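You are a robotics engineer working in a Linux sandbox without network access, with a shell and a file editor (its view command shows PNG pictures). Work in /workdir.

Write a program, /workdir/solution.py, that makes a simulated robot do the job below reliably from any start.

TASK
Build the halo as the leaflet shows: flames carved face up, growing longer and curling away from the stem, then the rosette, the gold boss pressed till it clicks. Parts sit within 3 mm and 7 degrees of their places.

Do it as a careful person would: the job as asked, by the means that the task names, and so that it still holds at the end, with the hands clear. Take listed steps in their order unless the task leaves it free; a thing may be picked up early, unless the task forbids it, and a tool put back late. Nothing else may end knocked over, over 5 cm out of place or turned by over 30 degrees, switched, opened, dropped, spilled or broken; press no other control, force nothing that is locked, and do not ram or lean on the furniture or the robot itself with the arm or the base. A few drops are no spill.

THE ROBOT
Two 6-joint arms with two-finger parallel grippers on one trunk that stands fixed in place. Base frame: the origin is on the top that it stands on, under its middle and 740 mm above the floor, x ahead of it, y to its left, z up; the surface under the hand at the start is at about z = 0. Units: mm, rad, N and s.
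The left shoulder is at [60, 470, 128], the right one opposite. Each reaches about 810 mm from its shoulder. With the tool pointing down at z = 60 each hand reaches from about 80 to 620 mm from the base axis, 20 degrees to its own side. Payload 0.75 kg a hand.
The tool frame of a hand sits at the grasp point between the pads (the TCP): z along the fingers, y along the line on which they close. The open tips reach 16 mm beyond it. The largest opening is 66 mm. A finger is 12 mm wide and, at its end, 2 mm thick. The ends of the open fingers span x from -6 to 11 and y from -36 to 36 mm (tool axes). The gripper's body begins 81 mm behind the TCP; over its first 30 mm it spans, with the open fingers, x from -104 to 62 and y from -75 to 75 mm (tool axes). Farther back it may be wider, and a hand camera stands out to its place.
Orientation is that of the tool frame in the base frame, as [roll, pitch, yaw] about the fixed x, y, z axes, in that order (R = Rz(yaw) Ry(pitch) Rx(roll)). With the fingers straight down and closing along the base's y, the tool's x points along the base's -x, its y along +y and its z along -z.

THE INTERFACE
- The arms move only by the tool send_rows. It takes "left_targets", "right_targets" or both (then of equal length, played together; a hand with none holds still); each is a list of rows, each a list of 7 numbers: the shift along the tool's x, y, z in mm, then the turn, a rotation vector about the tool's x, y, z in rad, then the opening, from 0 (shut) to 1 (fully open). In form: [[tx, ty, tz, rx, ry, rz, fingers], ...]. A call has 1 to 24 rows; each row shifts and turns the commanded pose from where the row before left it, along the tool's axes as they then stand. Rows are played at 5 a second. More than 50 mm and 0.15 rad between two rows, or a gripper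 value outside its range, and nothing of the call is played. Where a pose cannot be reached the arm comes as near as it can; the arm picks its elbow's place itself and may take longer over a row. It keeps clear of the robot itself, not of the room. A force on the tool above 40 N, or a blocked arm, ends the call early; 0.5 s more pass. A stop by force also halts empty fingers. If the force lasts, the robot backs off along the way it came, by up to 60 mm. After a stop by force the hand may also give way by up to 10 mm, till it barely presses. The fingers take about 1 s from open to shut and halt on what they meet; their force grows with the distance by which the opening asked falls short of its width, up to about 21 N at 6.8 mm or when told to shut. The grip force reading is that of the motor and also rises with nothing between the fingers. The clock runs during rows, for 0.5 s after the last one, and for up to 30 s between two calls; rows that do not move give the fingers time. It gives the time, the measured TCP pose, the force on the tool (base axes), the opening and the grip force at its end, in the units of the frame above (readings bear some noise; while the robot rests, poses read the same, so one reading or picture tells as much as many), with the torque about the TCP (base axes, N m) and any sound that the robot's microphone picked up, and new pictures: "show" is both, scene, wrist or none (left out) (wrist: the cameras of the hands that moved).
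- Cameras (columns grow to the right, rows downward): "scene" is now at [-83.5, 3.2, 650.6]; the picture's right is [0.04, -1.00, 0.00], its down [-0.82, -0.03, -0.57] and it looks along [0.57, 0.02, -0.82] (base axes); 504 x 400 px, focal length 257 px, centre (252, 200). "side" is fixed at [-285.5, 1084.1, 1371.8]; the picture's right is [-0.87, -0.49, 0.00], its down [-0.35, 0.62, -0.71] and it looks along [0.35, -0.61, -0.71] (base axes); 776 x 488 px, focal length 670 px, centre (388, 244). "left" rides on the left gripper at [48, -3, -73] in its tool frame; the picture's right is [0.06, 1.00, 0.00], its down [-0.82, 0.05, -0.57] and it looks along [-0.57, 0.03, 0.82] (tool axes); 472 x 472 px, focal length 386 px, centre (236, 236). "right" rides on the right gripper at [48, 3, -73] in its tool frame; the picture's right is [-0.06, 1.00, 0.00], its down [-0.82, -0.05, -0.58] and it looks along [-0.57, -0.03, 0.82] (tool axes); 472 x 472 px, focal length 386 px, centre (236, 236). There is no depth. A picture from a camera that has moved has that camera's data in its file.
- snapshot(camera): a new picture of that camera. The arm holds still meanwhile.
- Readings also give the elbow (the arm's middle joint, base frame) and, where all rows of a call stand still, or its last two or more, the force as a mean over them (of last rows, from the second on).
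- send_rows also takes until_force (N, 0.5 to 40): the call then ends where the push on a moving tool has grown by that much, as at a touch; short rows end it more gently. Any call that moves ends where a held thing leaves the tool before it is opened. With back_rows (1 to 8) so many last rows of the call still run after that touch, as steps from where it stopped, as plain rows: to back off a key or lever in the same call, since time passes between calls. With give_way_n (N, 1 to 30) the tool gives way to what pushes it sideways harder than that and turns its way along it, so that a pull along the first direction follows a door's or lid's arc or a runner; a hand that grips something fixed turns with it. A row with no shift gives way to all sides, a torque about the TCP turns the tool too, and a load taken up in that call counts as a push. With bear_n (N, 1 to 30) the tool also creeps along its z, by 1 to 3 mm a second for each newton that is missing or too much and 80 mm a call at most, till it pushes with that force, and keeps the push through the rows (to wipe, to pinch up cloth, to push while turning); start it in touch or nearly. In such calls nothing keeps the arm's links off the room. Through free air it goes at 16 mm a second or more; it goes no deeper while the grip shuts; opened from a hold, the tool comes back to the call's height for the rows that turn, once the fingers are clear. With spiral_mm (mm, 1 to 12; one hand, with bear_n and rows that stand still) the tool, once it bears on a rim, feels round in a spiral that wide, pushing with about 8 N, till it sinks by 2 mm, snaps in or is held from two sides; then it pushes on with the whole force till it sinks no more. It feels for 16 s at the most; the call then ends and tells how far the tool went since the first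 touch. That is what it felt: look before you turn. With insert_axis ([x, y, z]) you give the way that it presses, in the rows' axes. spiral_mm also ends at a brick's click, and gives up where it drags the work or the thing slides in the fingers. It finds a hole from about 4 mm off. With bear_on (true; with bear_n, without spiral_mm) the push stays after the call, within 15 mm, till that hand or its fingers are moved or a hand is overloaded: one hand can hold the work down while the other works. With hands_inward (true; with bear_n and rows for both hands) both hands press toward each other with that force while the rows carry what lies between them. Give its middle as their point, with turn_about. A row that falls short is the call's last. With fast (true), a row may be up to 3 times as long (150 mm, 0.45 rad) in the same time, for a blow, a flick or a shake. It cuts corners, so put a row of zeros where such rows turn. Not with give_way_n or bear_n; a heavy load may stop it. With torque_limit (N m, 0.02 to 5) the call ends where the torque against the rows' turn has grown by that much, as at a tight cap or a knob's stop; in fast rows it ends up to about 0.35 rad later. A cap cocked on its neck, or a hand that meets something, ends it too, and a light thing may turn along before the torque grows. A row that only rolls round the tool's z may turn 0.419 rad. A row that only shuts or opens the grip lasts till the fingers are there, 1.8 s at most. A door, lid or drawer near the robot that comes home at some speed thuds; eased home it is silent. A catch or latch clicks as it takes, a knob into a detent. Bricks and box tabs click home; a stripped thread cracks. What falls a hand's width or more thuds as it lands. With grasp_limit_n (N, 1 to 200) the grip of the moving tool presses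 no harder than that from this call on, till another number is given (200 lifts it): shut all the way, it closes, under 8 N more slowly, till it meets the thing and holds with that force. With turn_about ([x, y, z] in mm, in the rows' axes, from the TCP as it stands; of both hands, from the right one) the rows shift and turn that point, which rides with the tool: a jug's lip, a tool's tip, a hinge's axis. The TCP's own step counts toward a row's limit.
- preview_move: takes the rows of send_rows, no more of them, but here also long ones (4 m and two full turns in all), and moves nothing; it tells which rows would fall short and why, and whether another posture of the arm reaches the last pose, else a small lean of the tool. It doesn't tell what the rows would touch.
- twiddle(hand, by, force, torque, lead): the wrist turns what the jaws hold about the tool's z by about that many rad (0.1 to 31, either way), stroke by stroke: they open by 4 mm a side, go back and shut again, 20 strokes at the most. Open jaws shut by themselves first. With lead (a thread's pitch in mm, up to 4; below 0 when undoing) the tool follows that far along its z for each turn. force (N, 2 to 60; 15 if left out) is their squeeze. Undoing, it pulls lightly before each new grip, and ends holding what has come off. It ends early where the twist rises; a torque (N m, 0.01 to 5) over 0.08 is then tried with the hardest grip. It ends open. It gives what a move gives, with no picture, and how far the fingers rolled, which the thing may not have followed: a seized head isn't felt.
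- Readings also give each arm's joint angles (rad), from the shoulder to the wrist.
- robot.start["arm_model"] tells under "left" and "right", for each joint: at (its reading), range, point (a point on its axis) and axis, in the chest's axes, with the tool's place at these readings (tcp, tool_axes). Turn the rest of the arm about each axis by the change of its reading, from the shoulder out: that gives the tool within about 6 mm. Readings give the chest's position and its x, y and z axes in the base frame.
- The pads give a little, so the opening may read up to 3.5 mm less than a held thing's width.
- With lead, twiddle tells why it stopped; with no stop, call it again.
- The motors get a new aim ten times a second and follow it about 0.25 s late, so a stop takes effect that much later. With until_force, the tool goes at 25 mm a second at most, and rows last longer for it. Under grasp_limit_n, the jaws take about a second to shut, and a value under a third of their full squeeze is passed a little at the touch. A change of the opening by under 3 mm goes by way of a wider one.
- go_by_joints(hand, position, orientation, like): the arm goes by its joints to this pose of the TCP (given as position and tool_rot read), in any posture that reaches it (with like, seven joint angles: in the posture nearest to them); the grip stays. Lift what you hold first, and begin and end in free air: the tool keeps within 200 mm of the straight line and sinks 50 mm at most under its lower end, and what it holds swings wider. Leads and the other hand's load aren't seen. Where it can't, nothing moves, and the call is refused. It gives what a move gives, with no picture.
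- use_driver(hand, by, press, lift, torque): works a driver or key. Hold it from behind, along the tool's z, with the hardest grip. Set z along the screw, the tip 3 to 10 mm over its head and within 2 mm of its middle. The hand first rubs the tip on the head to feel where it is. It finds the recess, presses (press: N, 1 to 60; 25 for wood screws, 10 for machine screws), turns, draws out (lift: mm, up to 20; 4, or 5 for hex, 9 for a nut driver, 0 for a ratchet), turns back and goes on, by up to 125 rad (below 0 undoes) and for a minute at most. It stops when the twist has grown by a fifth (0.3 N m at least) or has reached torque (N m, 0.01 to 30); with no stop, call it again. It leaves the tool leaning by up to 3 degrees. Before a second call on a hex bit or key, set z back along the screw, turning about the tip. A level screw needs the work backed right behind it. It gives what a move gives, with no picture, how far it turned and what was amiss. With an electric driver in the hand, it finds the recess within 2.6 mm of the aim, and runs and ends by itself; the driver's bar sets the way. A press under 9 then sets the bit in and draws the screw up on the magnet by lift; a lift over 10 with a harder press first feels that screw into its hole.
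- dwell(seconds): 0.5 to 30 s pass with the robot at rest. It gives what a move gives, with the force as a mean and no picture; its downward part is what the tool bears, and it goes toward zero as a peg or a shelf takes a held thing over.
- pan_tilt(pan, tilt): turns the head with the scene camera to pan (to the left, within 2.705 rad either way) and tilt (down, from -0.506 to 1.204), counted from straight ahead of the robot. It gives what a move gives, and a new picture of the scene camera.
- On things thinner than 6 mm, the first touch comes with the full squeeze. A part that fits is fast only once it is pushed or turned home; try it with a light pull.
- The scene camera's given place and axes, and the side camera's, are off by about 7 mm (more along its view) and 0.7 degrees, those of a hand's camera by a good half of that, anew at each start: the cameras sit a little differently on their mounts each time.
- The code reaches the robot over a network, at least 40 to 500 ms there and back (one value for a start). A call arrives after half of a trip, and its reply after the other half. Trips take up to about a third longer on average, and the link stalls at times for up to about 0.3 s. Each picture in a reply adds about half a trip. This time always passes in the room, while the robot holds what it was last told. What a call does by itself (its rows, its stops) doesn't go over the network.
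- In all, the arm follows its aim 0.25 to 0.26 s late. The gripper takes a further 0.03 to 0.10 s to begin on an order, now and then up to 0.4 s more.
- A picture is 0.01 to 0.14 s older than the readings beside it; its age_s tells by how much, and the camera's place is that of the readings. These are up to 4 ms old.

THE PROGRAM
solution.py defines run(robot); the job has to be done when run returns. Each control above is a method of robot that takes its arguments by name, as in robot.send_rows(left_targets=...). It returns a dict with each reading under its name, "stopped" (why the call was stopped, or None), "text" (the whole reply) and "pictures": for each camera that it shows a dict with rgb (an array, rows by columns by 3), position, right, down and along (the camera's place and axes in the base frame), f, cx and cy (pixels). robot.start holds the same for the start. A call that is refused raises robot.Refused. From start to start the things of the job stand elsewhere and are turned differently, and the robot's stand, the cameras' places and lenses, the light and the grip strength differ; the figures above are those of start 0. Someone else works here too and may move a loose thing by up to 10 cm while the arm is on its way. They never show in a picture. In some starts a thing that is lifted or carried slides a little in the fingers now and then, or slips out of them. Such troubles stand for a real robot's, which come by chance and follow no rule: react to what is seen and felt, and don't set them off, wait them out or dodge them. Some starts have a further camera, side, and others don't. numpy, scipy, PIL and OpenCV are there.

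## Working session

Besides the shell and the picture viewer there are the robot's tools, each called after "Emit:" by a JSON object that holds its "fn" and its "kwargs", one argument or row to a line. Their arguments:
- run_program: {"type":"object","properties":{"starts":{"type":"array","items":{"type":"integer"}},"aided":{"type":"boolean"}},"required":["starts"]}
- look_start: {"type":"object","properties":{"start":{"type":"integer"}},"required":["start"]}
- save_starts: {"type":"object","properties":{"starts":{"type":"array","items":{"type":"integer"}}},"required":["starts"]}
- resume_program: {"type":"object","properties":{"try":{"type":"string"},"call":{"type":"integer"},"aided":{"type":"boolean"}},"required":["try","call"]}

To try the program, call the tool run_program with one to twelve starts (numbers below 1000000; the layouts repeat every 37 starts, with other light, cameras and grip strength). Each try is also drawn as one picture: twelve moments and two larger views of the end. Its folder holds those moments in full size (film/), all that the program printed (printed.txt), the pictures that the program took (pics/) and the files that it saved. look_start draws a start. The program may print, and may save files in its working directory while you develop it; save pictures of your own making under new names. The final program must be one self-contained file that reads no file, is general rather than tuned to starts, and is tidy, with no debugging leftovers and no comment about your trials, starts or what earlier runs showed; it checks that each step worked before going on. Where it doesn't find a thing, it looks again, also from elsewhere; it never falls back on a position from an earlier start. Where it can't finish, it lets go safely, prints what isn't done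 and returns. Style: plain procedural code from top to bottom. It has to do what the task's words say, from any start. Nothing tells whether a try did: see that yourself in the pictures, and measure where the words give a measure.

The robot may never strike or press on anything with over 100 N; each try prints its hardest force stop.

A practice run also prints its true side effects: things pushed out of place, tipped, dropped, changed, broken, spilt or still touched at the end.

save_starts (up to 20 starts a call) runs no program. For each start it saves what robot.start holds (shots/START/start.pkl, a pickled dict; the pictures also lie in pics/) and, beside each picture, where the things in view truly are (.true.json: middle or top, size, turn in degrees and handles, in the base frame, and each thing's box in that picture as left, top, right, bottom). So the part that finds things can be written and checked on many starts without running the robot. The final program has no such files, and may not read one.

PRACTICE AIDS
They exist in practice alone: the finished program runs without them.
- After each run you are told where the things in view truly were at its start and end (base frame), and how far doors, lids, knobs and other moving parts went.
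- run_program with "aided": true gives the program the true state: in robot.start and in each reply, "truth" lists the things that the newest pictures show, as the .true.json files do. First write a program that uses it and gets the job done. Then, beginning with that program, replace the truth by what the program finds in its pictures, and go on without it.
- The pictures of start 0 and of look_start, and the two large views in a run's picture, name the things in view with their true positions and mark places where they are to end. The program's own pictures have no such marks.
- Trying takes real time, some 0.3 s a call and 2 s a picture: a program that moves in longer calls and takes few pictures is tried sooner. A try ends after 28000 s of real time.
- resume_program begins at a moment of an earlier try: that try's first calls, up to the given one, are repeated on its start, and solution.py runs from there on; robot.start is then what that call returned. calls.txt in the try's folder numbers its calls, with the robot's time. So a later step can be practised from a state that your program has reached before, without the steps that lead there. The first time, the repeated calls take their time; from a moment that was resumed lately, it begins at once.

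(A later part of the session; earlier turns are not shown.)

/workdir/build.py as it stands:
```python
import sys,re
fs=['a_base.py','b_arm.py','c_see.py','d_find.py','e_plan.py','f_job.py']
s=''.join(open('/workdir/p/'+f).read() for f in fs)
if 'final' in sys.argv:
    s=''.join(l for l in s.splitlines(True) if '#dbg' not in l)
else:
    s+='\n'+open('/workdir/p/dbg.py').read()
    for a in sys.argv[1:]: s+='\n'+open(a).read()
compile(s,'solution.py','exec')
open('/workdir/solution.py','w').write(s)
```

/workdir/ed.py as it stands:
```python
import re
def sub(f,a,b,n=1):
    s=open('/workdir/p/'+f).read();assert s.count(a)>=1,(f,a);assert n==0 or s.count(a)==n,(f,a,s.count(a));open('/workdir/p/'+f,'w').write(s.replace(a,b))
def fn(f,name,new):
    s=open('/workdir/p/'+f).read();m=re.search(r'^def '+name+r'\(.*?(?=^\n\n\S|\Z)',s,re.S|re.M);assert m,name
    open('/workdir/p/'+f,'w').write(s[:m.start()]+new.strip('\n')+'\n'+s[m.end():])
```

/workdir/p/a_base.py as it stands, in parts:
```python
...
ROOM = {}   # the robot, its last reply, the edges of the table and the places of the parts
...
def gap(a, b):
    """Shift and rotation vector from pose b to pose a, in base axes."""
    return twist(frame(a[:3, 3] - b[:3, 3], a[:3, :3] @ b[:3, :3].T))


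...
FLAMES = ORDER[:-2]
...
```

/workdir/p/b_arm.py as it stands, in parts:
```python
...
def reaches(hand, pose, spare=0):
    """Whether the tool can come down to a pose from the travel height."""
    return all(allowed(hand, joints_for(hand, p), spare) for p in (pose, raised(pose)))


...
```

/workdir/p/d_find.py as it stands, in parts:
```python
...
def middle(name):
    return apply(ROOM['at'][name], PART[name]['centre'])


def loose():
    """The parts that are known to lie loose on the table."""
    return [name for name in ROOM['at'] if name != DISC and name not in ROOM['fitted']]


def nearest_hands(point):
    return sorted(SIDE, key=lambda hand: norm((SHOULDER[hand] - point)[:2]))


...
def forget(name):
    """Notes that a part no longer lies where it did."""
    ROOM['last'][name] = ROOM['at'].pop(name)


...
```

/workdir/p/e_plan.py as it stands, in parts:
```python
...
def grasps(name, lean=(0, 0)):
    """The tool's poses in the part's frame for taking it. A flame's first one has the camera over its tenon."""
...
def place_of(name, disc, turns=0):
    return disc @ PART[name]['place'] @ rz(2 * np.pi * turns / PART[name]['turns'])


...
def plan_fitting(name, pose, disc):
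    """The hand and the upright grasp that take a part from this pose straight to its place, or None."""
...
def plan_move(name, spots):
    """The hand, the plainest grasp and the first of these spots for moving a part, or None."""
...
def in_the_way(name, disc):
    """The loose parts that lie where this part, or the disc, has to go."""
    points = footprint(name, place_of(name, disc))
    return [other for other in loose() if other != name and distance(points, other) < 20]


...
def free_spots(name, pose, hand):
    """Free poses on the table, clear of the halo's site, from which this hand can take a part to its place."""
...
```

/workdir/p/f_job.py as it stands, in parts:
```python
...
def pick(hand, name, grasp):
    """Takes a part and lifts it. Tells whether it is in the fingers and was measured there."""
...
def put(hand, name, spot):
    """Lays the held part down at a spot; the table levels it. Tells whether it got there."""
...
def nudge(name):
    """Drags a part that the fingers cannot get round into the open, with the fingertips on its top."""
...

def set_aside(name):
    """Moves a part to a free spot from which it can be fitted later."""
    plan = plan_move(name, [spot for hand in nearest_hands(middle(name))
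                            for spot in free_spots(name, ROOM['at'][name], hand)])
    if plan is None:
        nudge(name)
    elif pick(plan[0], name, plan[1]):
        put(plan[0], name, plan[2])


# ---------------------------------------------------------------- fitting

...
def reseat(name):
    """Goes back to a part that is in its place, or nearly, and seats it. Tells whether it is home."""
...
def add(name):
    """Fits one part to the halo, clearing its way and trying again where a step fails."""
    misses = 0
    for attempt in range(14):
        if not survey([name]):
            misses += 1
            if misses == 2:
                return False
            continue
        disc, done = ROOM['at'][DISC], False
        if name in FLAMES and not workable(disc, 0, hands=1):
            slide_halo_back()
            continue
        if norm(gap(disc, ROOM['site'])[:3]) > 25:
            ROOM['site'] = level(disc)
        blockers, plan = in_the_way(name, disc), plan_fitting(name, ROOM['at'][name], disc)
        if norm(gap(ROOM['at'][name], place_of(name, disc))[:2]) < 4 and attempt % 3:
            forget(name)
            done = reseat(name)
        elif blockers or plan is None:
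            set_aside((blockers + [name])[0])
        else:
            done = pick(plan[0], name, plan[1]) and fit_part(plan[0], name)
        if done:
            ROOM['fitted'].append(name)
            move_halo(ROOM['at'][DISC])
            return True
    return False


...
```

```bash
cd /workdir && cat > /tmp/x.py <<'EOF'
from ed import *
fn('f_job.py','set_aside','''
def set_aside(name):
    """Moves a part to a free spot from which it can be fitted later."""
    goal = place_of(name, ROOM['site']) @ grasps(name)[0]
    hands = [hand for hand in nearest_hands(middle(name)) if name not in FLAMES or reaches(hand, goal)]
    plan = plan_move(name, [spot for hand in hands for spot in free_spots(name, ROOM['at'][name], hand)])
    if plan is None:
        nudge(name)
    elif pick(plan[0], name, plan[1]):
        put(plan[0], name, plan[2])
''')
sub('f_job.py','''        blockers, plan = in_the_way(name, disc), plan_fitting(name, ROOM['at'][name], disc)
        if norm(gap(ROOM['at'][name], place_of(name, disc))[:2]) < 4 and attempt % 3:
            forget(name)
            done = reseat(name)
        elif blockers or plan is None:
            set_aside((blockers + [name])[0])
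''','''        perched = [other for other in loose() if ROOM['at'][other][2, 3] != 0]
        blockers, plan = perched + in_the_way(name, disc), plan_fitting(name, ROOM['at'][name], disc)
        if norm(gap(ROOM['at'][name], place_of(name, disc))[:2]) < 4 and attempt % 3:
            forget(name)
            done = reseat(name)
        elif perched and attempt % 2 == 0:
            nudge(perched[0])
        elif blockers or plan is None:
            set_aside((blockers + [name])[0])
''')
EOF
python3 /tmp/x.py; python3 build.py
```

```text
(no output)
```

Emit:
{"fn": "run_program", "kwargs": {
  "starts": [3,12,14,18,20,21,25,26,27,28,29,30],
  "aided": true
}}

```text
start 3: the program ran to its end; ended at 1519 s after 391 calls; force stops 0; side effects: none; picture: runs/030_start3/film.png
truly, at the start (base frame, mm): halo disc middle [400.0, -36.0, 19.0], turned -179.0 degrees; crown flame middle [99.0, -288.0, 8.0], turned 94.0 degrees; left long flame middle [396.0, 157.0, 8.0], turned 86.0 degrees; right long flame middle [104.0, -66.0, 8.0], turned 33.0 degrees; left medium flame middle [326.0, 354.0, 8.0], turned 97.0 degrees; right medium flame middle [161.0, 33.0, 8.0], turned 45.0 degrees; left short flame middle [278.0, -329.0, 8.0], turned 166.0 degrees; right short flame middle [450.0, 328.0, 8.0], turned 116.0 degrees; left tiny flame middle [187.0, 286.0, 8.0], turned -35.0 degrees; right tiny flame middle [277.0, -34.0, 8.0], turned 38.0 degrees; lotus rosette middle [547.0, -307.0, 7.0], turned -155.0 degrees; gold boss middle [284.0, 174.0, 9.0], turned 169.0 degrees; halo leaflet middle [612.0, 43.0, 133.0], turned -91.0 degrees
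truly, at the end (base frame, mm): halo disc middle [210.0, -17.0, 19.0], turned 1.0 degrees; crown flame middle [208.0, 107.0, 8.0], turned 91.0 degrees; left long flame middle [158.0, 84.0, 8.0], turned 127.0 degrees; right long flame middle [259.0, 86.0, 8.0], turned 55.0 degrees; left medium flame middle [128.0, 36.0, 8.0], turned 163.0 degrees; right medium flame middle [290.0, 38.0, 8.0], turned 19.0 degrees; left short flame middle [133.0, -16.0, 8.0], turned -161.0 degrees; right short flame middle [286.0, -14.0, 8.0], turned -17.0 degrees; left tiny flame middle [165.0, -52.0, 8.0], turned -125.0 degrees; right tiny flame middle [255.0, -51.0, 8.0], turned -53.0 degrees; lotus rosette middle [210.0, 9.0, 23.0], turned -88.0 degrees; gold boss middle [209.0, 9.0, 38.0], turned 167.0 degrees; bud finial middle [240.0, 450.0, 21.0], turned -90.0 degrees; lantern roof middle [365.0, 545.0, 32.0], turned -90.0 degrees; battery candle middle [240.0, 650.0, 31.0], turned -90.0 degrees; lantern base middle [335.0, 790.0, 20.0], turned -90.0 degrees
The halo is built and the boss has clicked.

start 12: the program ran to its end; ended at 1272 s after 365 calls; force stops 0; side effects: none; picture: runs/030_start12/film.png
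truly, at the start (base frame, mm): halo disc middle [334.0, -50.0, 19.0], turned -29.0 degrees; crown flame middle [196.0, -348.0, 8.0], turned 9.0 degrees; left long flame middle [119.0, 67.0, 8.0], turned 148.0 degrees; right long flame middle [131.0, -55.0, 8.0], turned 44.0 degrees; left medium flame middle [288.0, 156.0, 8.0], turned 100.0 degrees; right medium flame middle [225.0, 237.0, 8.0], turned -10.0 degrees; left short flame middle [33.0, -108.0, 8.0], turned -169.0 degrees; right short flame middle [126.0, 198.0, 8.0], turned -15.0 degrees; left tiny flame middle [512.0, 249.0, 8.0], turned -20.0 degrees; right tiny flame middle [184.0, -168.0, 8.0], turned -24.0 degrees; lotus rosette middle [310.0, -270.0, 7.0], turned -40.0 degrees; gold boss middle [387.0, 106.0, 9.0], turned 50.0 degrees; halo leaflet middle [569.0, -60.0, 133.0], turned -90.0 degrees; bud finial middle [190.0, 400.0, 21.0], turned -90.0 degrees
truly, at the end (base frame, mm): halo disc middle [180.0, -9.0, 19.0], turned -74.0 degrees; crown flame middle [299.0, 25.0, 8.0], turned 16.0 degrees; left long flame middle [265.0, 68.0, 8.0], turned 52.0 degrees; right long flame middle [292.0, -30.0, 8.0], turned -20.0 degrees; left medium flame middle [210.0, 84.0, 8.0], turned 88.0 degrees; right medium flame middle [254.0, -72.0, 8.0], turned -56.0 degrees; left short flame middle [161.0, 65.0, 8.0], turned 124.0 degrees; right short flame middle [203.0, -82.0, 8.0], turned -92.0 degrees; left tiny flame middle [135.0, 25.0, 8.0], turned 159.0 degrees; right tiny flame middle [160.0, -61.0, 8.0], turned -128.0 degrees; lotus rosette middle [205.0, -2.0, 23.0], turned 17.0 degrees; gold boss middle [205.0, -2.0, 38.0], turned 27.0 degrees; lantern roof middle [315.0, 495.0, 32.0],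 turned -90.0 degrees; bud finial middle [190.0, 400.0, 21.0], turned -90.0 degrees; battery candle middle [190.0, 600.0, 31.0], turned -90.0 degrees; halo leaflet middle [506.0, -202.0, 133.0], turned -71.0 degrees
The halo is built and the boss has clicked.

start 14: the program ran to its end; ended at 1383 s after 405 calls; force stops 0; side effects: none; picture: runs/030_start14/film.png
truly, at the start (base frame, mm): halo disc middle [215.0, 74.0, 19.0], turned -71.0 degrees; crown flame middle [183.0, -369.0, 8.0], turned -154.0 degrees; left long flame middle [397.0, 105.0, 8.0], turned -131.0 degrees; right long flame middle [536.0, -310.0, 8.0], turned -168.0 degrees; left medium flame middle [328.0, 267.0, 8.0], turned 82.0 degrees; right medium flame middle [425.0, -13.0, 8.0], turned -110.0 degrees; left short flame middle [346.0, -274.0, 8.0], turned 18.0 degrees; right short flame middle [462.0, 384.0, 8.0], turned 51.0 degrees; left tiny flame middle [267.0, 357.0, 8.0], turned 110.0 degrees; right tiny flame middle [290.0, -183.0, 8.0], turned 106.0 degrees; lotus rosette middle [418.0, -168.0, 7.0], turned -43.0 degrees; gold boss middle [410.0, 196.0, 9.0], turned -35.0 degrees; halo leaflet middle [619.0, -10.0, 133.0], turned -90.0 degrees
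truly, at the end (base frame, mm): halo disc middle [184.0, -7.0, 19.0], turned -75.0 degrees; crown flame middle [304.0, 24.0, 8.0], turned 14.0 degrees; left long flame middle [270.0, 68.0, 8.0], turned 51.0 degrees; right long flame middle [296.0, -30.0, 8.0], turned -22.0 degrees; left medium flame middle [215.0, 85.0, 8.0], turned 87.0 degrees; right medium flame middle [257.0, -72.0, 8.0], turned -58.0 degrees; left short flame middle [166.0, 67.0, 8.0], turned 123.0 degrees; right short flame middle [206.0, -81.0, 8.0], turned -92.0 degrees; left tiny flame middle [140.0, 27.0, 8.0], turned 159.0 degrees; right tiny flame middle [163.0, -60.0, 8.0], turned -128.0 degrees; lotus rosette middle [209.0, -1.0, 23.0], turned 15.0 degrees; gold boss middle [209.0, -1.0, 38.0], turned -65.0 degrees; bud finial middle [240.0, 450.0, 21.0], turned -90.0 degrees; lantern roof middle [365.0, 545.0, 32.0], turned -90.0 degrees; battery candle middle [240.0, 650.0, 31.0], turned -90.0 degrees; lantern base middle [335.0, 790.0, 20.0], turned -90.0 degrees
The halo is built and the boss has clicked.

start 18: the program ran to its end; ended at 1312 s after 379 calls; force stops 0; side effects: none; picture: runs/030_start18/film.png
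truly, at the start (base frame, mm): halo disc middle [152.0, 42.0, 19.0], turned 169.0 degrees; crown flame middle [468.0, -450.0, 8.0], turned -95.0 degrees; left long flame middle [372.0, 265.0, 8.0], turned -152.0 degrees; right long flame middle [414.0, -302.0, 8.0], turned 159.0 degrees; left medium flame middle [269.0, 379.0, 8.0], turned 25.0 degrees; right medium flame middle [366.0, 77.0, 8.0], turned -106.0 degrees; left short flame middle [305.0, -358.0, 8.0], turned 1.0 degrees; right short flame middle [313.0, -21.0, 8.0], turned -97.0 degrees; left tiny flame middle [198.0, 238.0, 8.0], turned 88.0 degrees; right tiny flame middle [447.0, -102.0, 8.0], turned 159.0 degrees; lotus rosette middle [381.0, -202.0, 7.0], turned 112.0 degrees; gold boss middle [265.0, -186.0, 9.0], turned -144.0 degrees; lantern roof middle [365.0, 545.0, 32.0], turned -90.0 degrees; bud finial middle [240.0, 450.0, 21.0], turned -90.0 degrees; battery candle middle [240.0, 650.0, 31.0], turned -90.0 degrees; lantern base middle [335.0, 790.0, 20.0], turned -90.0 degrees
truly, at the end (base frame, mm): halo disc middle [185.0, -23.0, 19.0], turned -73.0 degrees; crown flame middle [304.0, 14.0, 8.0], turned 18.0 degrees; left long flame middle [268.0, 56.0, 8.0], turned 54.0 degrees; right long flame middle [298.0, -42.0, 8.0], turned -19.0 degrees; left medium flame middle [213.0, 70.0, 8.0], turned 89.0 degrees; right medium flame middle [260.0, -85.0, 8.0], turned -55.0 degrees; left short flame middle [165.0, 51.0, 8.0], turned 125.0 degrees; right short flame middle [210.0, -96.0, 8.0], turned -91.0 degrees; left tiny flame middle [139.0, 10.0, 8.0], turned 161.0 degrees; right tiny flame middle [166.0, -76.0, 8.0], turned -127.0 degrees; lotus rosette middle [209.0, -16.0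, 23.0], turned 151.0 degrees; gold boss middle [210.0, -16.0, 38.0], turned -103.0 degrees; bud finial middle [240.0, 450.0, 21.0], turned -90.0 degrees; lantern roof middle [365.0, 545.0, 32.0], turned -90.0 degrees; battery candle middle [240.0, 650.0, 31.0], turned -90.0 degrees; lantern base middle [335.0, 790.0, 20.0], turned -90.0 degrees
The halo is built and the boss has clicked.

start 20: the program ran to its end; ended at 1428 s after 399 calls; force stops 0; side effects: none; picture: runs/030_start20/film.png
truly, at the start (base frame, mm): halo disc middle [216.0, -131.0, 19.0], turned 1.0 degrees; crown flame middle [352.0, -446.0, 8.0], turned 122.0 degrees; left long flame middle [272.0, 91.0, 8.0], turned 121.0 degrees; right long flame middle [381.0, -179.0, 8.0], turned -91.0 degrees; left medium flame middle [354.0, 319.0, 8.0], turned 158.0 degrees; right medium flame middle [96.0, -8.0, 8.0], turned -95.0 degrees; left short flame middle [305.0, -293.0, 8.0], turned 128.0 degrees; right short flame middle [376.0, 188.0, 8.0], turned -155.0 degrees; left tiny flame middle [396.0, 103.0, 8.0], turned -125.0 degrees; right tiny flame middle [70.0, -268.0, 8.0], turned -158.0 degrees; lotus rosette middle [440.0, -295.0, 7.0], turned -76.0 degrees; gold boss middle [351.0, -79.0, 9.0], turned 89.0 degrees; lantern roof middle [365.0, 495.0, 32.0], turned -90.0 degrees; bud finial middle [240.0, 400.0, 21.0], turned -90.0 degrees; battery candle middle [240.0, 600.0, 31.0], turned -90.0 degrees; lantern leaflet middle [618.0, 740.0, 133.0], turned -90.0 degrees
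truly, at the end (base frame, mm): halo disc middle [198.0, -6.0, 19.0], turned -39.0 degrees; crown flame middle [275.0, 91.0, 8.0], turned 51.0 degrees; left long flame middle [222.0, 106.0, 8.0], turned 87.0 degrees; right long flame middle [301.0, 42.0, 8.0], turned 15.0 degrees; left medium flame middle [168.0, 87.0, 8.0], turned 124.0 degrees; right medium flame middle [295.0, -15.0, 8.0], turned -22.0 degrees; left short flame middle [139.0, 44.0, 8.0], turned 160.0 degrees; right short flame middle [259.0, -52.0, 8.0], turned -58.0 degrees; left tiny flame middle [141.0, -5.0, 8.0], turned -164.0 degrees; right tiny flame middle [212.0, -60.0, 8.0], turned -92.0 degrees; lotus rosette middle [214.0, 14.0, 23.0], turned -39.0 degrees; gold boss middle [214.0, 14.0, 38.0], turned 101.0 degrees; lantern roof middle [365.0, 495.0, 32.0], turned -90.0 degrees; bud finial middle [240.0, 400.0, 21.0], turned -90.0 degrees; battery candle middle [240.0, 600.0, 31.0], turned -90.0 degrees; lantern base middle [335.0, 740.0, 20.0], turned -90.0 degrees
The halo is built and the boss has clicked.

start 21: the program ran to its end; ended at 1378 s after 409 calls; force stops 0; side effects: none; picture: runs/030_start21/film.png
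truly, at the start (base frame, mm): halo disc middle [317.0, -9.0, 19.0], turned 25.0 degrees; crown flame middle [88.0, -242.0, 8.0], turned -105.0 degrees; left long flame middle [339.0, 166.0, 8.0], turned 56.0 degrees; right long flame middle [449.0, -224.0, 8.0], turned 30.0 degrees; left medium flame middle [526.0, 266.0, 8.0], turned 38.0 degrees; right medium flame middle [166.0, 282.0, 8.0], turned 76.0 degrees; left short flame middle [346.0, -341.0, 8.0], turned 17.0 degrees; right short flame middle [433.0, 338.0, 8.0], turned -34.0 degrees; left tiny flame middle [471.0, -37.0, 8.0], turned -49.0 degrees; right tiny flame middle [402.0, -412.0, 8.0], turned 169.0 degrees; lotus rosette middle [254.0, -298.0, 7.0], turned 33.0 degrees; gold boss middle [160.0, 71.0, 9.0], turned 154.0 degrees; lantern roof middle [365.0, 545.0, 32.0], turned -90.0 degrees; bud finial middle [240.0, 450.0, 21.0], turned -90.0 degrees; battery candle middle [240.0, 650.0, 31.0], turned -90.0 degrees; lantern leaflet middle [619.0, 790.0, 133.0], turned -90.0 degrees
truly, at the end (base frame, mm): halo disc middle [176.0, -15.0, 19.0], turned -75.0 degrees; crown flame middle [296.0, 16.0, 8.0], turned 15.0 degrees; left long flame middle [262.0, 60.0, 8.0], turned 51.0 degrees; right long flame middle [288.0, -38.0, 8.0], turned -21.0 degrees; left medium flame middle [207.0, 77.0, 8.0], turned 86.0 degrees; right medium flame middle [249.0, -79.0, 8.0], turned -57.0 degrees; left short flame middle [158.0, 59.0, 8.0], turned 122.0 degrees; right short flame middle [198.0, -89.0, 8.0], turned -93.0 degrees; left tiny flame middle [132.0, 19.0, 8.0], turned 158.0 degrees; right tiny flame middle [155.0, -67.0, 8.0], turned -129.0 degrees; lotus rosette middle [201.0, -9.0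, 23.0], turned 59.0 degrees; gold boss middle [201.0, -9.0, 38.0], turned 70.0 degrees; bud finial middle [240.0, 450.0, 21.0], turned -90.0 degrees; lantern roof middle [365.0, 545.0, 32.0], turned -90.0 degrees; battery candle middle [240.0, 650.0, 31.0], turned -90.0 degrees; lantern base middle [335.0, 790.0, 20.0], turned -90.0 degrees
The halo is built and the boss has clicked.

start 25: the program ran to its end; ended at 1155 s after 335 calls; force stops 0; side effects: none; picture: runs/030_start25/film.png
truly, at the start (base frame, mm): halo disc middle [191.0, 37.0, 19.0], turned 142.0 degrees; crown flame middle [377.0, -303.0, 8.0], turned -46.0 degrees; left long flame middle [354.0, 50.0, 8.0], turned 79.0 degrees; right long flame middle [438.0, -184.0, 8.0], turned 58.0 degrees; left medium flame middle [321.0, 228.0, 8.0], turned -111.0 degrees; right medium flame middle [459.0, -1.0, 8.0], turned -175.0 degrees; left short flame middle [337.0, -403.0, 8.0], turned -73.0 degrees; right short flame middle [429.0, 145.0, 8.0], turned 71.0 degrees; left tiny flame middle [157.0, 224.0, 8.0], turned 27.0 degrees; right tiny flame middle [273.0, -182.0, 8.0], turned 106.0 degrees; lotus rosette middle [362.0, -78.0, 7.0], turned 33.0 degrees; gold boss middle [383.0, 360.0, 9.0], turned -13.0 degrees; lantern roof middle [365.0, 545.0, 32.0], turned -90.0 degrees; bud finial middle [240.0, 450.0, 21.0], turned -90.0 degrees; battery candle middle [240.0, 650.0, 31.0], turned -90.0 degrees; lantern base middle [335.0, 790.0, 20.0], turned -90.0 degrees
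truly, at the end (base frame, mm): halo disc middle [180.0, -21.0, 19.0], turned -37.0 degrees; crown flame middle [254.0, 79.0, 8.0], turned 53.0 degrees; left long flame middle [201.0, 92.0, 8.0], turned 89.0 degrees; right long flame middle [282.0, 31.0, 8.0], turned 17.0 degrees; left medium flame middle [148.0, 71.0, 8.0], turned 126.0 degrees; right medium flame middle [277.0, -26.0, 8.0], turned -19.0 degrees; left short flame middle [120.0, 27.0, 8.0], turned 162.0 degrees; right short flame middle [243.0, -65.0, 8.0], turned -55.0 degrees; left tiny flame middle [124.0, -21.0, 8.0], turned -162.0 degrees; right tiny flame middle [196.0, -75.0, 8.0], turned -90.0 degrees; lotus rosette middle [196.0, 0.0, 23.0], turned 53.0 degrees; gold boss middle [196.0, 0.0, 38.0], turned -45.0 degrees; bud finial middle [240.0, 450.0, 21.0], turned -90.0 degrees; lantern roof middle [365.0, 545.0, 32.0], turned -90.0 degrees; battery candle middle [240.0, 650.0, 31.0], turned -90.0 degrees; lantern base middle [335.0, 790.0, 20.0], turned -90.0 degrees
The halo is built and the boss has clicked.

start 26: the program ran to its end; ended at 248 s after 67 calls; force stops 0; side effects: none; picture: runs/030_start26/film.png
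truly, at the start (base frame, mm): halo disc middle [254.0, -63.0, 19.0], turned -2.0 degrees; crown flame middle [95.0, -293.0, 8.0], turned 118.0 degrees; left long flame middle [400.0, 95.0, 8.0], turned -101.0 degrees; right long flame middle [90.0, 58.0, 8.0], turned 96.0 degrees; left medium flame middle [253.0, 295.0, 8.0], turned 53.0 degrees; right medium flame middle [234.0, 103.0, 8.0], turned 62.0 degrees; left short flame middle [378.0, -142.0, 8.0], turned 120.0 degrees; right short flame middle [163.0, 205.0, 8.0], turned 32.0 degrees; left tiny flame middle [378.0, 206.0, 8.0], turned -123.0 degrees; right tiny flame middle [187.0, -219.0, 8.0], turned 84.0 degrees; lotus rosette middle [415.0, -328.0, 7.0], turned 139.0 degrees; gold boss middle [299.0, 97.0, 9.0], turned -174.0 degrees; halo leaflet middle [559.0, 9.0, 133.0], turned -90.0 degrees
truly, at the end (base frame, mm): halo disc middle [254.0, -63.0, 19.0], turned -2.0 degrees; crown flame middle [95.0, -293.0, 8.0], turned 118.0 degrees; left long flame middle [400.0, 95.0, 8.0], turned -101.0 degrees; right long flame middle [90.0, 58.0, 8.0], turned 96.0 degrees; left medium flame middle [253.0, 295.0, 8.0], turned 53.0 degrees; right medium flame middle [234.0, 103.0, 8.0], turned 62.0 degrees; left short flame middle [378.0, -142.0, 8.0], turned 120.0 degrees; right short flame middle [163.0, 205.0, 8.0], turned 32.0 degrees; left tiny flame middle [378.0, 206.0, 8.0], turned -123.0 degrees; right tiny flame middle [187.0, -219.0, 8.0], turned 84.0 degrees; lotus rosette middle [415.0, -328.0, 7.0], turned 139.0 degrees; gold boss middle [299.0, 97.0, 9.0], turned -174.0 degrees; lantern roof middle [315.0, 545.0, 32.0], turned -90.0 degrees; bud finial middle [190.0, 450.0, 21.0],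 turned -90.0 degrees; battery candle middle [190.0, 650.0, 31.0], turned -90.0 degrees; lantern base middle [285.0, 790.0, 20.0], turned -90.0 degrees
Not done: crown flame, left long flame, right long flame, left medium flame, right medium flame, left short flame, right short flame, left tiny flame, right tiny flame, rosette, boss

start 27: the program ran to its end; ended at 1464 s after 400 calls; force stops 0; side effects: none; picture: runs/030_start27/film.png
truly, at the start (base frame, mm): halo disc middle [323.0, -23.0, 19.0], turned 80.0 degrees; crown flame middle [425.0, -365.0, 8.0], turned 38.0 degrees; left long flame middle [353.0, 125.0, 8.0], turned 164.0 degrees; right long flame middle [314.0, -228.0, 8.0], turned -72.0 degrees; left medium flame middle [194.0, 253.0, 8.0], turned 171.0 degrees; right medium flame middle [183.0, 129.0, 8.0], turned 56.0 degrees; left short flame middle [276.0, -465.0, 8.0], turned 157.0 degrees; right short flame middle [325.0, 248.0, 8.0], turned -104.0 degrees; left tiny flame middle [39.0, 293.0, 8.0], turned 91.0 degrees; right tiny flame middle [99.0, 7.0, 8.0], turned 144.0 degrees; lotus rosette middle [139.0, -196.0, 7.0], turned -95.0 degrees; gold boss middle [189.0, 351.0, 9.0], turned -10.0 degrees; lantern roof middle [315.0, 545.0, 32.0], turned -90.0 degrees; bud finial middle [190.0, 450.0, 21.0], turned -90.0 degrees; battery candle middle [190.0, 650.0, 31.0], turned -90.0 degrees; lantern leaflet middle [568.0, 790.0, 133.0], turned -90.0 degrees
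truly, at the end (base frame, mm): halo disc middle [196.0, -7.0, 19.0], turned -73.0 degrees; crown flame middle [315.0, 30.0, 8.0], turned 18.0 degrees; left long flame middle [279.0, 72.0, 8.0], turned 54.0 degrees; right long flame middle [309.0, -25.0, 8.0], turned -18.0 degrees; left medium flame middle [224.0, 86.0, 8.0], turned 90.0 degrees; right medium flame middle [272.0, -68.0, 8.0], turned -54.0 degrees; left short flame middle [175.0, 67.0, 8.0], turned 126.0 degrees; right short flame middle [221.0, -79.0, 8.0], turned -91.0 degrees; left tiny flame middle [151.0, 26.0, 8.0], turned 161.0 degrees; right tiny flame middle [177.0, -60.0, 8.0], turned -127.0 degrees; lotus rosette middle [221.0, 0.0, 23.0], turned -73.0 degrees; gold boss middle [221.0, 1.0, 38.0], turned -32.0 degrees; lantern roof middle [315.0, 545.0, 32.0], turned -90.0 degrees; bud finial middle [190.0, 450.0, 21.0], turned -90.0 degrees; battery candle middle [190.0, 650.0, 31.0], turned -90.0 degrees; lantern base middle [285.0, 790.0, 20.0], turned -90.0 degrees
The halo is built and the boss has clicked.

start 28: the program ran to its end; ended at 252 s after 68 calls; force stops 0; side effects: none; picture: runs/030_start28/film.png
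truly, at the start (base frame, mm): halo disc middle [295.0, 1.0, 19.0], turned -96.0 degrees; crown flame middle [279.0, -342.0, 8.0], turned 96.0 degrees; left long flame middle [242.0, 168.0, 8.0], turned -42.0 degrees; right long flame middle [457.0, -348.0, 8.0], turned -163.0 degrees; left medium flame middle [425.0, 255.0, 8.0], turned -105.0 degrees; right medium flame middle [161.0, 341.0, 8.0], turned 50.0 degrees; left short flame middle [298.0, -160.0, 8.0], turned -166.0 degrees; right short flame middle [334.0, 129.0, 8.0], turned 174.0 degrees; left tiny flame middle [450.0, 152.0, 8.0], turned 10.0 degrees; right tiny flame middle [436.0, -139.0, 8.0], turned -98.0 degrees; lotus rosette middle [207.0, -178.0, 7.0], turned -52.0 degrees; gold boss middle [456.0, 13.0, 9.0], turned 177.0 degrees; halo leaflet middle [601.0, -3.0, 133.0], turned -90.0 degrees
truly, at the end (base frame, mm): halo disc middle [295.0, 1.0, 19.0], turned -96.0 degrees; crown flame middle [279.0, -342.0, 8.0], turned 96.0 degrees; left long flame middle [242.0, 168.0, 8.0], turned -42.0 degrees; right long flame middle [457.0, -348.0, 8.0], turned -163.0 degrees; left medium flame middle [425.0, 255.0, 8.0], turned -105.0 degrees; right medium flame middle [161.0, 341.0, 8.0], turned 50.0 degrees; left short flame middle [298.0, -160.0, 8.0], turned -166.0 degrees; right short flame middle [334.0, 129.0, 8.0], turned 174.0 degrees; left tiny flame middle [450.0, 152.0, 8.0], turned 10.0 degrees; right tiny flame middle [436.0, -139.0, 8.0], turned -98.0 degrees; lotus rosette middle [207.0, -178.0, 7.0], turned -52.0 degrees; gold boss middle [456.0, 13.0, 9.0], turned 177.0 degrees; bud finial middle [240.0, 450.0, 21.0], turned -90.0 degrees; lantern roof middle [365.0,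 545.0, 32.0], turned -90.0 degrees; battery candle middle [240.0, 650.0, 31.0], turned -90.0 degrees; lantern base middle [335.0, 790.0, 20.0], turned -90.0 degrees
Not done: crown flame, left long flame, right long flame, left medium flame, right medium flame, left short flame, right short flame, left tiny flame, right tiny flame, rosette, boss

start 29: the program ran to its end; ended at 1415 s after 392 calls; force stops 0; side effects: none; picture: runs/030_start29/film.png
truly, at the start (base frame, mm): halo disc middle [299.0, -54.0, 19.0], turned 94.0 degrees; crown flame middle [417.0, -284.0, 8.0], turned 82.0 degrees; left long flame middle [222.0, 146.0, 8.0], turned 138.0 degrees; right long flame middle [84.0, -81.0, 8.0], turned 109.0 degrees; left medium flame middle [480.0, 289.0, 8.0], turned 81.0 degrees; right medium flame middle [400.0, 388.0, 8.0], turned 93.0 degrees; left short flame middle [285.0, -226.0, 8.0], turned 152.0 degrees; right short flame middle [122.0, 144.0, 8.0], turned 64.0 degrees; left tiny flame middle [346.0, 117.0, 8.0], turned 92.0 degrees; right tiny flame middle [188.0, -234.0, 8.0], turned -61.0 degrees; lotus rosette middle [433.0, -179.0, 7.0], turned 62.0 degrees; gold boss middle [428.0, 61.0, 9.0], turned -179.0 degrees; halo leaflet middle [589.0, -43.0, 133.0], turned -88.0 degrees
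truly, at the end (base frame, mm): halo disc middle [178.0, -25.0, 19.0], turned -69.0 degrees; crown flame middle [294.0, 20.0, 8.0], turned 22.0 degrees; left long flame middle [255.0, 59.0, 8.0], turned 58.0 degrees; right long flame middle [291.0, -35.0, 8.0], turned -14.0 degrees; left medium flame middle [200.0, 70.0, 8.0], turned 93.0 degrees; right medium flame middle [257.0, -81.0, 8.0], turned -51.0 degrees; left short flame middle [153.0, 48.0, 8.0], turned 128.0 degrees; right short flame middle [207.0, -95.0, 8.0], turned -87.0 degrees; left tiny flame middle [130.0, 6.0, 8.0], turned 164.0 degrees; right tiny flame middle [162.0, -78.0, 8.0], turned -123.0 degrees; lotus rosette middle [202.0, -16.0, 23.0], turned 109.0 degrees; gold boss middle [202.0, -15.0, 38.0], turned 135.0 degrees; bud finial middle [240.0, 450.0, 21.0], turned -90.0 degrees; lantern roof middle [365.0, 545.0, 32.0], turned -90.0 degrees; battery candle middle [240.0, 650.0, 31.0], turned -90.0 degrees; lantern base middle [335.0, 790.0, 20.0], turned -90.0 degrees
The halo is built and the boss has clicked.

start 30: the program ran to its end; ended at 1378 s after 398 calls; force stops 0; side effects: none; picture: runs/030_start30/film.png
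truly, at the start (base frame, mm): halo disc middle [221.0, -49.0, 19.0], turned -77.0 degrees; crown flame middle [346.0, -435.0, 8.0], turned -28.0 degrees; left long flame middle [276.0, 296.0, 8.0], turned -107.0 degrees; right long flame middle [333.0, -258.0, 8.0], turned -68.0 degrees; left medium flame middle [233.0, 81.0, 8.0], turned 179.0 degrees; right medium flame middle [355.0, 149.0, 8.0], turned 32.0 degrees; left short flame middle [208.0, -196.0, 8.0], turned -95.0 degrees; right short flame middle [58.0, 197.0, 8.0], turned -42.0 degrees; left tiny flame middle [433.0, 14.0, 8.0], turned 30.0 degrees; right tiny flame middle [394.0, -137.0, 8.0], turned -125.0 degrees; lotus rosette middle [428.0, -294.0, 7.0], turned 90.0 degrees; gold boss middle [183.0, 138.0, 9.0], turned -7.0 degrees; lantern roof middle [365.0, 545.0, 32.0], turned -90.0 degrees; bud finial middle [240.0, 450.0, 21.0], turned -90.0 degrees; battery candle middle [240.0, 650.0, 31.0], turned -90.0 degrees; lantern base middle [335.0, 790.0, 20.0], turned -90.0 degrees
truly, at the end (base frame, mm): halo disc middle [180.0, -22.0, 19.0], turned -69.0 degrees; crown flame middle [296.0, 23.0, 8.0], turned 22.0 degrees; left long flame middle [257.0, 63.0, 8.0], turned 58.0 degrees; right long flame middle [294.0, -32.0, 8.0], turned -14.0 degrees; left medium flame middle [201.0, 73.0, 8.0], turned 94.0 degrees; right medium flame middle [260.0, -78.0, 8.0], turned -51.0 degrees; left short flame middle [155.0, 51.0, 8.0], turned 129.0 degrees; right short flame middle [209.0, -92.0, 8.0], turned -87.0 degrees; left tiny flame middle [132.0, 8.0, 8.0], turned 164.0 degrees; right tiny flame middle [164.0, -75.0, 8.0], turned -123.0 degrees; lotus rosette middle [204.0, -12.0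, 23.0], turned 155.0 degrees; gold boss middle [204.0, -12.0, 38.0], turned -21.0 degrees; bud finial middle [240.0, 450.0, 21.0], turned -90.0 degrees; lantern roof middle [365.0, 545.0, 32.0], turned -90.0 degrees; battery candle middle [240.0, 650.0, 31.0], turned -90.0 degrees; lantern base middle [335.0, 790.0, 20.0], turned -90.0 degrees
The halo is built and the boss has clicked.
```

```bash
cd /workdir; for s in 26 28; do echo == $s; grep -E "sweep|found|drift" runs/030_start$s/log.txt | cut -c1-150 | head -16; done; for d in runs/030*; do echo $d $(grep -E "STOP |drift|halo moved|made out|nudge|hooked" $d/log.txt | grep -v "HEARD" | cut -c1-60 | tr '\n' ';'); grep TRUE $d/log.txt | sed 's/.*TRUE//; s/[][|]/ /g' | awk '{n=NF; x=$(n-9);y=$(n-8);z=$(n-7);a=$(n-4); d=sqrt(x*x+y*y); if(d>md)md=d; if(z>mz)mz=z; if(a<0)a=-a; if($1!="boss"&&a>ma)ma=a} END{print "   max xy",md,"z",mz,"yaw",ma}'; done
```

```text
== 26
## 22 drift [0.0 0.0 0.0 | 0.0 0.0 0.0]
   found crown flame [110.3 -323.8 -0.5 | 0.5 -0.2 119.0] err [-0.2 -1.6 -0.5 | 0.3 0.2 1.0]
   found right tiny flame [186.5 -228.4 -1.1 | -0.5 1.2 84.7] err [-0.5 0.1 -1.1 | -1.0 0.5 0.7]
   found left short flame [384.7 -161.5 0.6 | -1.3 0.9 120.3] err [0.3 -5.8 0.6 | -1.2 -0.5 0.3]
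   found right long flame [99.3 30.3 -1.4 | 1.2 1.7 97.2] err [2.9 -1.6 -1.4 | -0.4 1.8 1.2]
   found left tiny flame [387.1 208.5 1.9 | -2.6 -0.1 -122.1] err [3.1 -4.9 1.9 | -1.1 1.8 0.8]
   found boss [302.5 91.5 1.3 | 1.1 1.2 -1.0] err [3.5 -5.5 1.3 | 1.8 -1.6 173.0]
   found left long flame [412.3 115.2 1.7 | 0.5 -1.1 -101.1] err [3.6 -5.2 1.7 | -0.5 -0.9 -0.1]
   found right medium flame [229.6 80.5 1.4 | -0.2 -0.8 62.7] err [3.4 -3.5 1.4 | 0.3 -0.8 0.7]
   found left medium flame [242.7 278.2 1.3 | -0.5 -0.0 53.5] err [3.5 -1.8 1.3 | -0.4 -0.3 0.5]
   found right short flame [155.7 192.4 -2.5 | -0.5 -0.2 32.5] err [4.7 -3.5 -2.5 | -0.4 -0.3 0.5]
## 35 sweep [256.1 -49.8   7. ] [('rosette', ([415.0, -328.0, 7.0], 139.0, 'tilt', 0, [0.0, 13.0]))]
## 38 sweep [ 514.  -331.6    7. ] [('rosette', ([415.0, -328.0, 7.0], 139.0, 'tilt', 0, [0.0, 13.0]))]
## 39 sweep [ 420.5 -330.6    7. ] [('rosette', ([415.0, -328.0, 7.0], 139.0, 'tilt', 0, [0.0, 13.0]))]
## 40 sweep [195.7 452.9   7. ] [('rosette', ([415.0, -328.0, 7.0], 139.0, 'tilt', 0, [0.0, 13.0]))]
## 43 sweep [ 150. -400.    7.] [('rosette', ([415.0, -328.0, 7.0], 139.0, 'tilt', 0, [0.0, 13.0]))]
== 28
## 22 drift [0.0 0.0 0.0 | 0.0 0.0 0.0]
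   found crown flame [280.6 -379.6 -2.1 | 0.1 -1.0 94.9] err [-1.9 -4.7 -2.1 | 0.7 -0.5 -1.1]
   found right long flame [481.3 -344.7 -1.2 | 1.2 -0.6 -164.1] err [-0.1 -7.9 -1.2 | -0.3 -0.9 -1.1]
   found left short flame [316.9 -160.9 -1.2 | 0.8 1.1 -166.3] err [4.0 -3.3 -1.2 | 0.8 -0.5 -0.3]
   found right tiny flame [440.4 -137.2 -1.0 | -1.1 -0.6 -99.2] err [4.1 -7.7 -1.0 | -1.0 0.3 -1.2]
   found boss [462.8 8.1 0.6 | -0.0 -0.4 11.4] err [6.8 -4.9 0.6 | 0.5 -0.0 -165.6]
   found right short flame [356.1 123.5 -1.9 | 0.7 1.4 173.1] err [7.0 -5.3 -1.9 | -0.9 0.5 -0.9]
   found left medium flame [441.0 268.9 3.0 | 0.7 -1.0 -105.4] err [8.8 -5.2 3.0 | -0.3 -1.0 -0.4]
   found left tiny flame [447.9 146.0 -0.9 | 0.2 -0.0 8.6] err [7.4 -5.4 -0.9 | 0.2 0.0 -1.4]
   found left long flame [232.9 184.7 -0.8 | -1.1 1.5 -43.6] err [8.2 -3.8 -0.8 | -0.4 1.8 -1.6]
   found right medium flame [156.9 320.7 -0.7 | -0.2 -0.2 49.2] err [7.5 -3.4 -0.7 | -0.1 -0.2 -0.8]
## 36 sweep [317.2  -5.4   7. ] [('rosette', ([207.0, -178.0, 7.0], -52.0, 'tilt', 0, [0.0, 13.0]))]
## 39 sweep [ 561.1 -328.1    7. ] [('rosette', ([207.0, -178.0, 7.0], -52.0, 'tilt', 0, [0.0, 13.0]))]
## 40 sweep [250.2 444.9   7. ] [('rosette', ([207.0, -178.0, 7.0], -52.0, 'tilt', 0, [0.0, 13.0]))]
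## 43 sweep [ 219.7 -179.3    7. ] [('rosette', ([207.0, -178.0, 7.0], -52.0, 'tilt', 0, [0.0, 13.0]))]
## 46 sweep [ 150. -400.    7.] [('rosette', ([207.0, -178.0, 7.0], -52.0, 'tilt', 0, [0.0, 13.0]))]
runs/030_start12 ## 22 drift [0.0 0.0 0.0 | 0.0 0.0 0.0];## 92 drift [0.0 0.0 0.0 | 0.0 0.0 0.0];
   max xy 0.72111 z  yaw 1
runs/030_start14 ## 22 drift [0.0 0.0 0.0 | 0.0 0.0 0.0];## 70 drift [0.0 0.0 0.0 | 0.0 0.0 0.0];
   max xy 1 z  yaw 1
runs/030_start18 ## 23 drift [0.0 0.0 0.0 | 0.0 0.0 0.0];## 84 drift [0.0 0.0 0.0 | 0.0 0.0 0.0];112 l t412 [335.5 176. 60.8] F [6.5, -5.3, 1.3] op 0.2 S;
   max xy 1.04403 z  yaw 1.0
runs/030_start20 ## 22 drift [0.0 0.0 0.0 | 0.0 0.0 0.0];## 80 drift [0.0 0.0 0.0 | 0.0 0.0 0.0];143 r t523 [ 312.2 -201.9 37.1] F [-1.3, -0.5, 2.1] op 0.1;
   max xy 1.36015 z  yaw 1.0
runs/030_start21 ## 22 drift [0.0 0.0 0.0 | 0.0 0.0 0.0];## 87 drift [0.0 0.0 0.0 | 0.0 0.0 0.0];
   max xy 1.253 z  yaw 1
runs/030_start25 ## 22 drift [0.0 0.0 0.0 | 0.0 0.0 0.0];## 70 drift [0.0 0.0 0.0 | 0.0 0.0 0.0];
   max xy 1.1 z  yaw 1.0
runs/030_start26 ## 22 drift [0.0 0.0 0.0 | 0.0 0.0 0.0];
   max xy 379.964 z  yaw 140.0
runs/030_start27 ## 22 drift [0.0 0.0 0.0 | 0.0 0.0 0.0];## 85 drift [-0.0 -2.9 0.0 | 0.0 0.0 0.0];229 r t848 [ 280.2 -452. 61.4] F [-5.1, -0.3, -0.1] op 0.;242 r t889 [ 354.9 -308.3 65.3] F [-6.2, -3.5, -0.8] op 0.;
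   max xy 0.921954 z  yaw 1.0
runs/030_start28 ## 22 drift [0.0 0.0 0.0 | 0.0 0.0 0.0];
   max xy 431.426 z  yaw 171
runs/030_start29 ## 22 drift [0.0 0.0 0.0 | 0.0 0.0 0.0];## 71 drift [0.0 0.0 0.0 | 0.0 0.0 0.0];
   max xy 1.22066 z  yaw 2
runs/030_start3 ## 22 drift [-33.6 -45.3 0.0 | 0.0 0.0 0.0];## 42 drift [0.0 0.0 0.0 | 0.0 0.0 0.0];## 112 drift [0.0 0.0 0.0 | 0.0 0.0 0.0];
   max xy 1.14018 z  yaw 1.0
runs/030_start30 ## 22 drift [0.0 0.0 0.0 | 0.0 0.0 0.0];## 80 drift [0.0 0.0 0.0 | 0.0 0.0 0.0];
   max xy 1.22066 z  yaw 1.0
```

View /workdir/runs/030_start12/film.png

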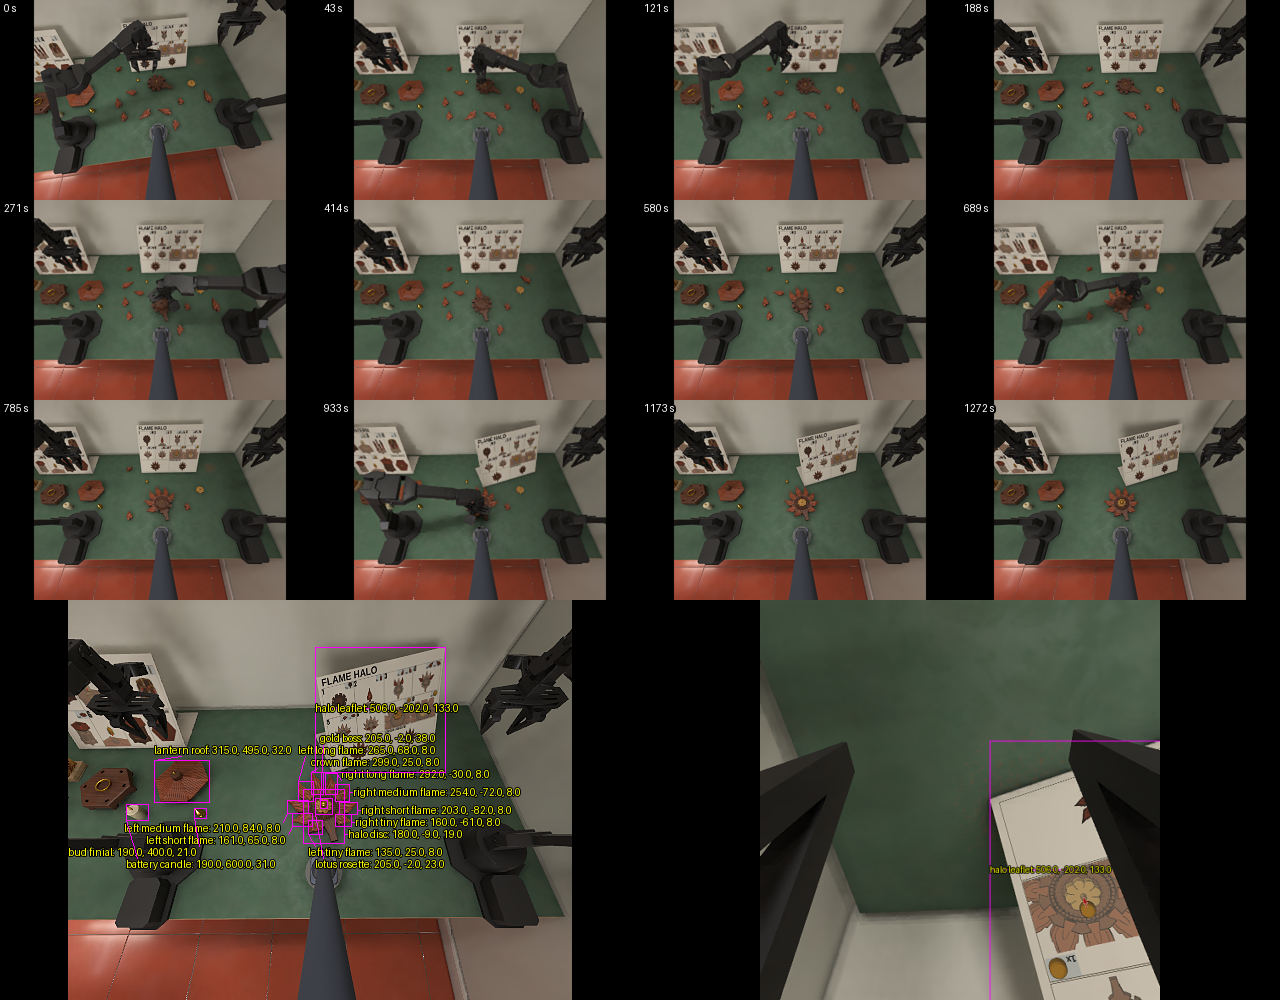

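```bash
cd /workdir && grep -v "miss\|  off\|tipping\|  halo" runs/030_start12/log.txt | awk '/pick left tiny/{f=1} f{print; n++} n>14{exit}' | cut -c1-220;  grep "head cal" runs/030_start12/log.txt | cut -c60-220 | uniq | tail -12; for s in 26 28; do grep -A3 "like rosette" runs/030_start$s/log.txt | head -12;done; for s in 18 20 27; do grep -A12 "left the tool" runs/030_start$s/log.txt | grep -E "STOP|found|sweep|insert|pick" | cut -c1-170; done
```

```text
## 240 pick left tiny flame left [13.8 -1.2 18.5 | 0.0 0.0 0.0]
241 l t842 [315.8 449.5 212. ] F [5.4, -0.4, 0.3] op 44.1    
242 l t846 [506.4 249.5  32.1] F [1.1, -0.6, 3.0] op 57.0 P   
   sight left tiny flame 200 1.0 [-0.8 0.7 0.2 | 0.3 0.4 0.2]
243 l t848 [506.5 251.7   2.6] F [2.1, -0.6, 4.3] op 57.0    
244 l t850 [506.4 251.7   1.9] F [2.0, -0.4, 5.9] op 38.0    
245 l t853 [505.8 252.3  34.2] F [1.4, -1.2, -7.3] op 38.0 P   
   hold 136 0.99 [0.0 -0.2 -0.4 | 0.3 1.1 -0.0] vs grasp [0.3 -0.4 0.5 | 0.4 1.1 0.1]
## 245 insert left tiny flame left
246 l t858 [210.4  39.4  60.8] F [4.9, -13.4, -0.9] op 38.0    
247 l t861 [131.9  27.6  60.3] F [1.7, -11.6, -1.0] op 38.0 P   
   hold 113 0.96 [0.3 0.3 -0.2 | 1.2 -0.6 -0.2] vs grasp [0.6 -0.2 0.3 | 1.6 0.5 -0.1]
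248 l t864 [131.5  27.6  23.7] F [0.0, 5.0, 1.2] op 38.0    
249 l t867 [131.5  26.1  23.7] F [-1.4, 6.6, -0.2] op 38.0    
250 l t872 [131.   24.5  19.5] F [0.6, -2.6, 3.6] op 38.0 P   
 -630.0 690.0 [690, 471, 471, 471, 471, 468, 468, 468, 468, 468, 672, 672, 669, 669]
 -630.0 684.0 [684, 468, 468, 468, 468, 465, 465, 465, 465, 465, 672, 672, 672, 672]
 -630.0 684.0 [684, 468, 468, 468, 468, 467, 465, 465, 465, 465, 675, 675, 672, 672]
l -627.0 684.0 [684, 468, 468, 468, 468, 465, 465, 465, 465, 465, 675, 675, 675, 675]
ll -627.0 681.0 [681, 468, 468, 468, 468, 465, 465, 465, 465, 465, 675, 675, 675, 675]
l -627.0 681.0 [681, 468, 468, 468, 468, 465, 465, 465, 465, 465, 675, 675, 675, 675]
ll -627.0 681.0 [681, 468, 468, 468, 468, 465, 465, 465, 465, 465, 675, 675, 675, 675]
 -627.0 681.0 [681, 468, 468, 468, 468, 465, 465, 465, 465, 465, 675, 675, 675, 675]
-627.0 681.0 [681, 468, 468, 468, 468, 465, 465, 465, 465, 465, 675, 675, 675, 675]
624.0 681.0 [681, 468, 468, 468, 468, 465, 465, 465, 465, 465, 675, 675, 675, 675]
624.0 681.0 [681, 468, 468, 468, 468, 468, 468, 468, 468, 468, 675, 675, 675, 675]
   like rosette 0.76 0.33 50 [ 415.4 -335.1   -4.3]
   like right short flame 0.61 0.14 27 [ 409.2 -324.4    3.7]
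   like left short flame 0.59 0.23 47 [ 412.6 -322.7    3.8]
   like right tiny flame 0.53 0.0 0 [ 501.7 -332.5   -0. ]
--
   like rosette 0.76 0.34 51 [ 415.5 -334.9   -6.4]
   like right short flame 0.6 0.17 33 [ 410.6 -323.4    0.6]
   like left short flame 0.59 0.22 45 [ 413.6 -322.3   -1. ]
   like right tiny flame 0.53 0.0 0 [ 501.6 -332.6    0. ]
--
   like rosette 0.69 0.63 161 [ 411.8 -332.7   -2.8]
   like right tiny flame 0.63 0.24 50 [ 412.2 -343.     2.3]
   like rosette 0.72 0.55 82 [ 213.1 -178.5  -13.1]
   like left short flame 0.57 0.12 21 [ 224.6 -183.8   -0.3]
   like right short flame 0.57 0.21 41 [ 202.  -177.2   -4.6]
   like left short flame 0.53 0.18 34 [ 225.7 -185.4   -1.5]
--
   like rosette 0.7 0.63 169 [ 210.3 -179.    -1.3]
   like right tiny flame 0.64 0.43 91 [ 215.3 -188.3   -1.5]
   like left short flame 0.61 0.24 74 [ 200.3 -187.2   -0.8]
## 50 sweep [ 320. -240.    7.] [('rosette', ([207.0, -178.0, 7.0], -52.0, 'tilt', 0, [0.0, 13.0]))]
--
   like rosette 0.69 0.7 175 [ 211.6 -179.7   -1.1]
   like right tiny flame 0.62 0.31 67 [ 216.9 -187.1    1. ]
112 l t412 [335.5 176.   60.8] F [6.5, -5.3, 1.3] op 0.2   STOP stopped in row 17 (left hand): the held thing left the tool; the commanded pose is now the measured one 
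143 r t523 [ 312.2 -201.9   37.1] F [-1.3, -0.5, 2.1] op 0.1   STOP stopped in row 1 (right hand): the held thing left the tool; the commanded pose is now the measured on
229 r t848 [ 280.2 -452.    61.4] F [-5.1, -0.3, -0.1] op 0.0   STOP stopped in row 22 (right hand): the held thing left the tool; the commanded pose is now the measured 
242 r t889 [ 354.9 -308.3   65.3] F [-6.2, -3.5, -0.8] op 0.1 P  STOP stopped in row 15 (right hand): the held thing left the tool; the commanded pose is now the measured
```

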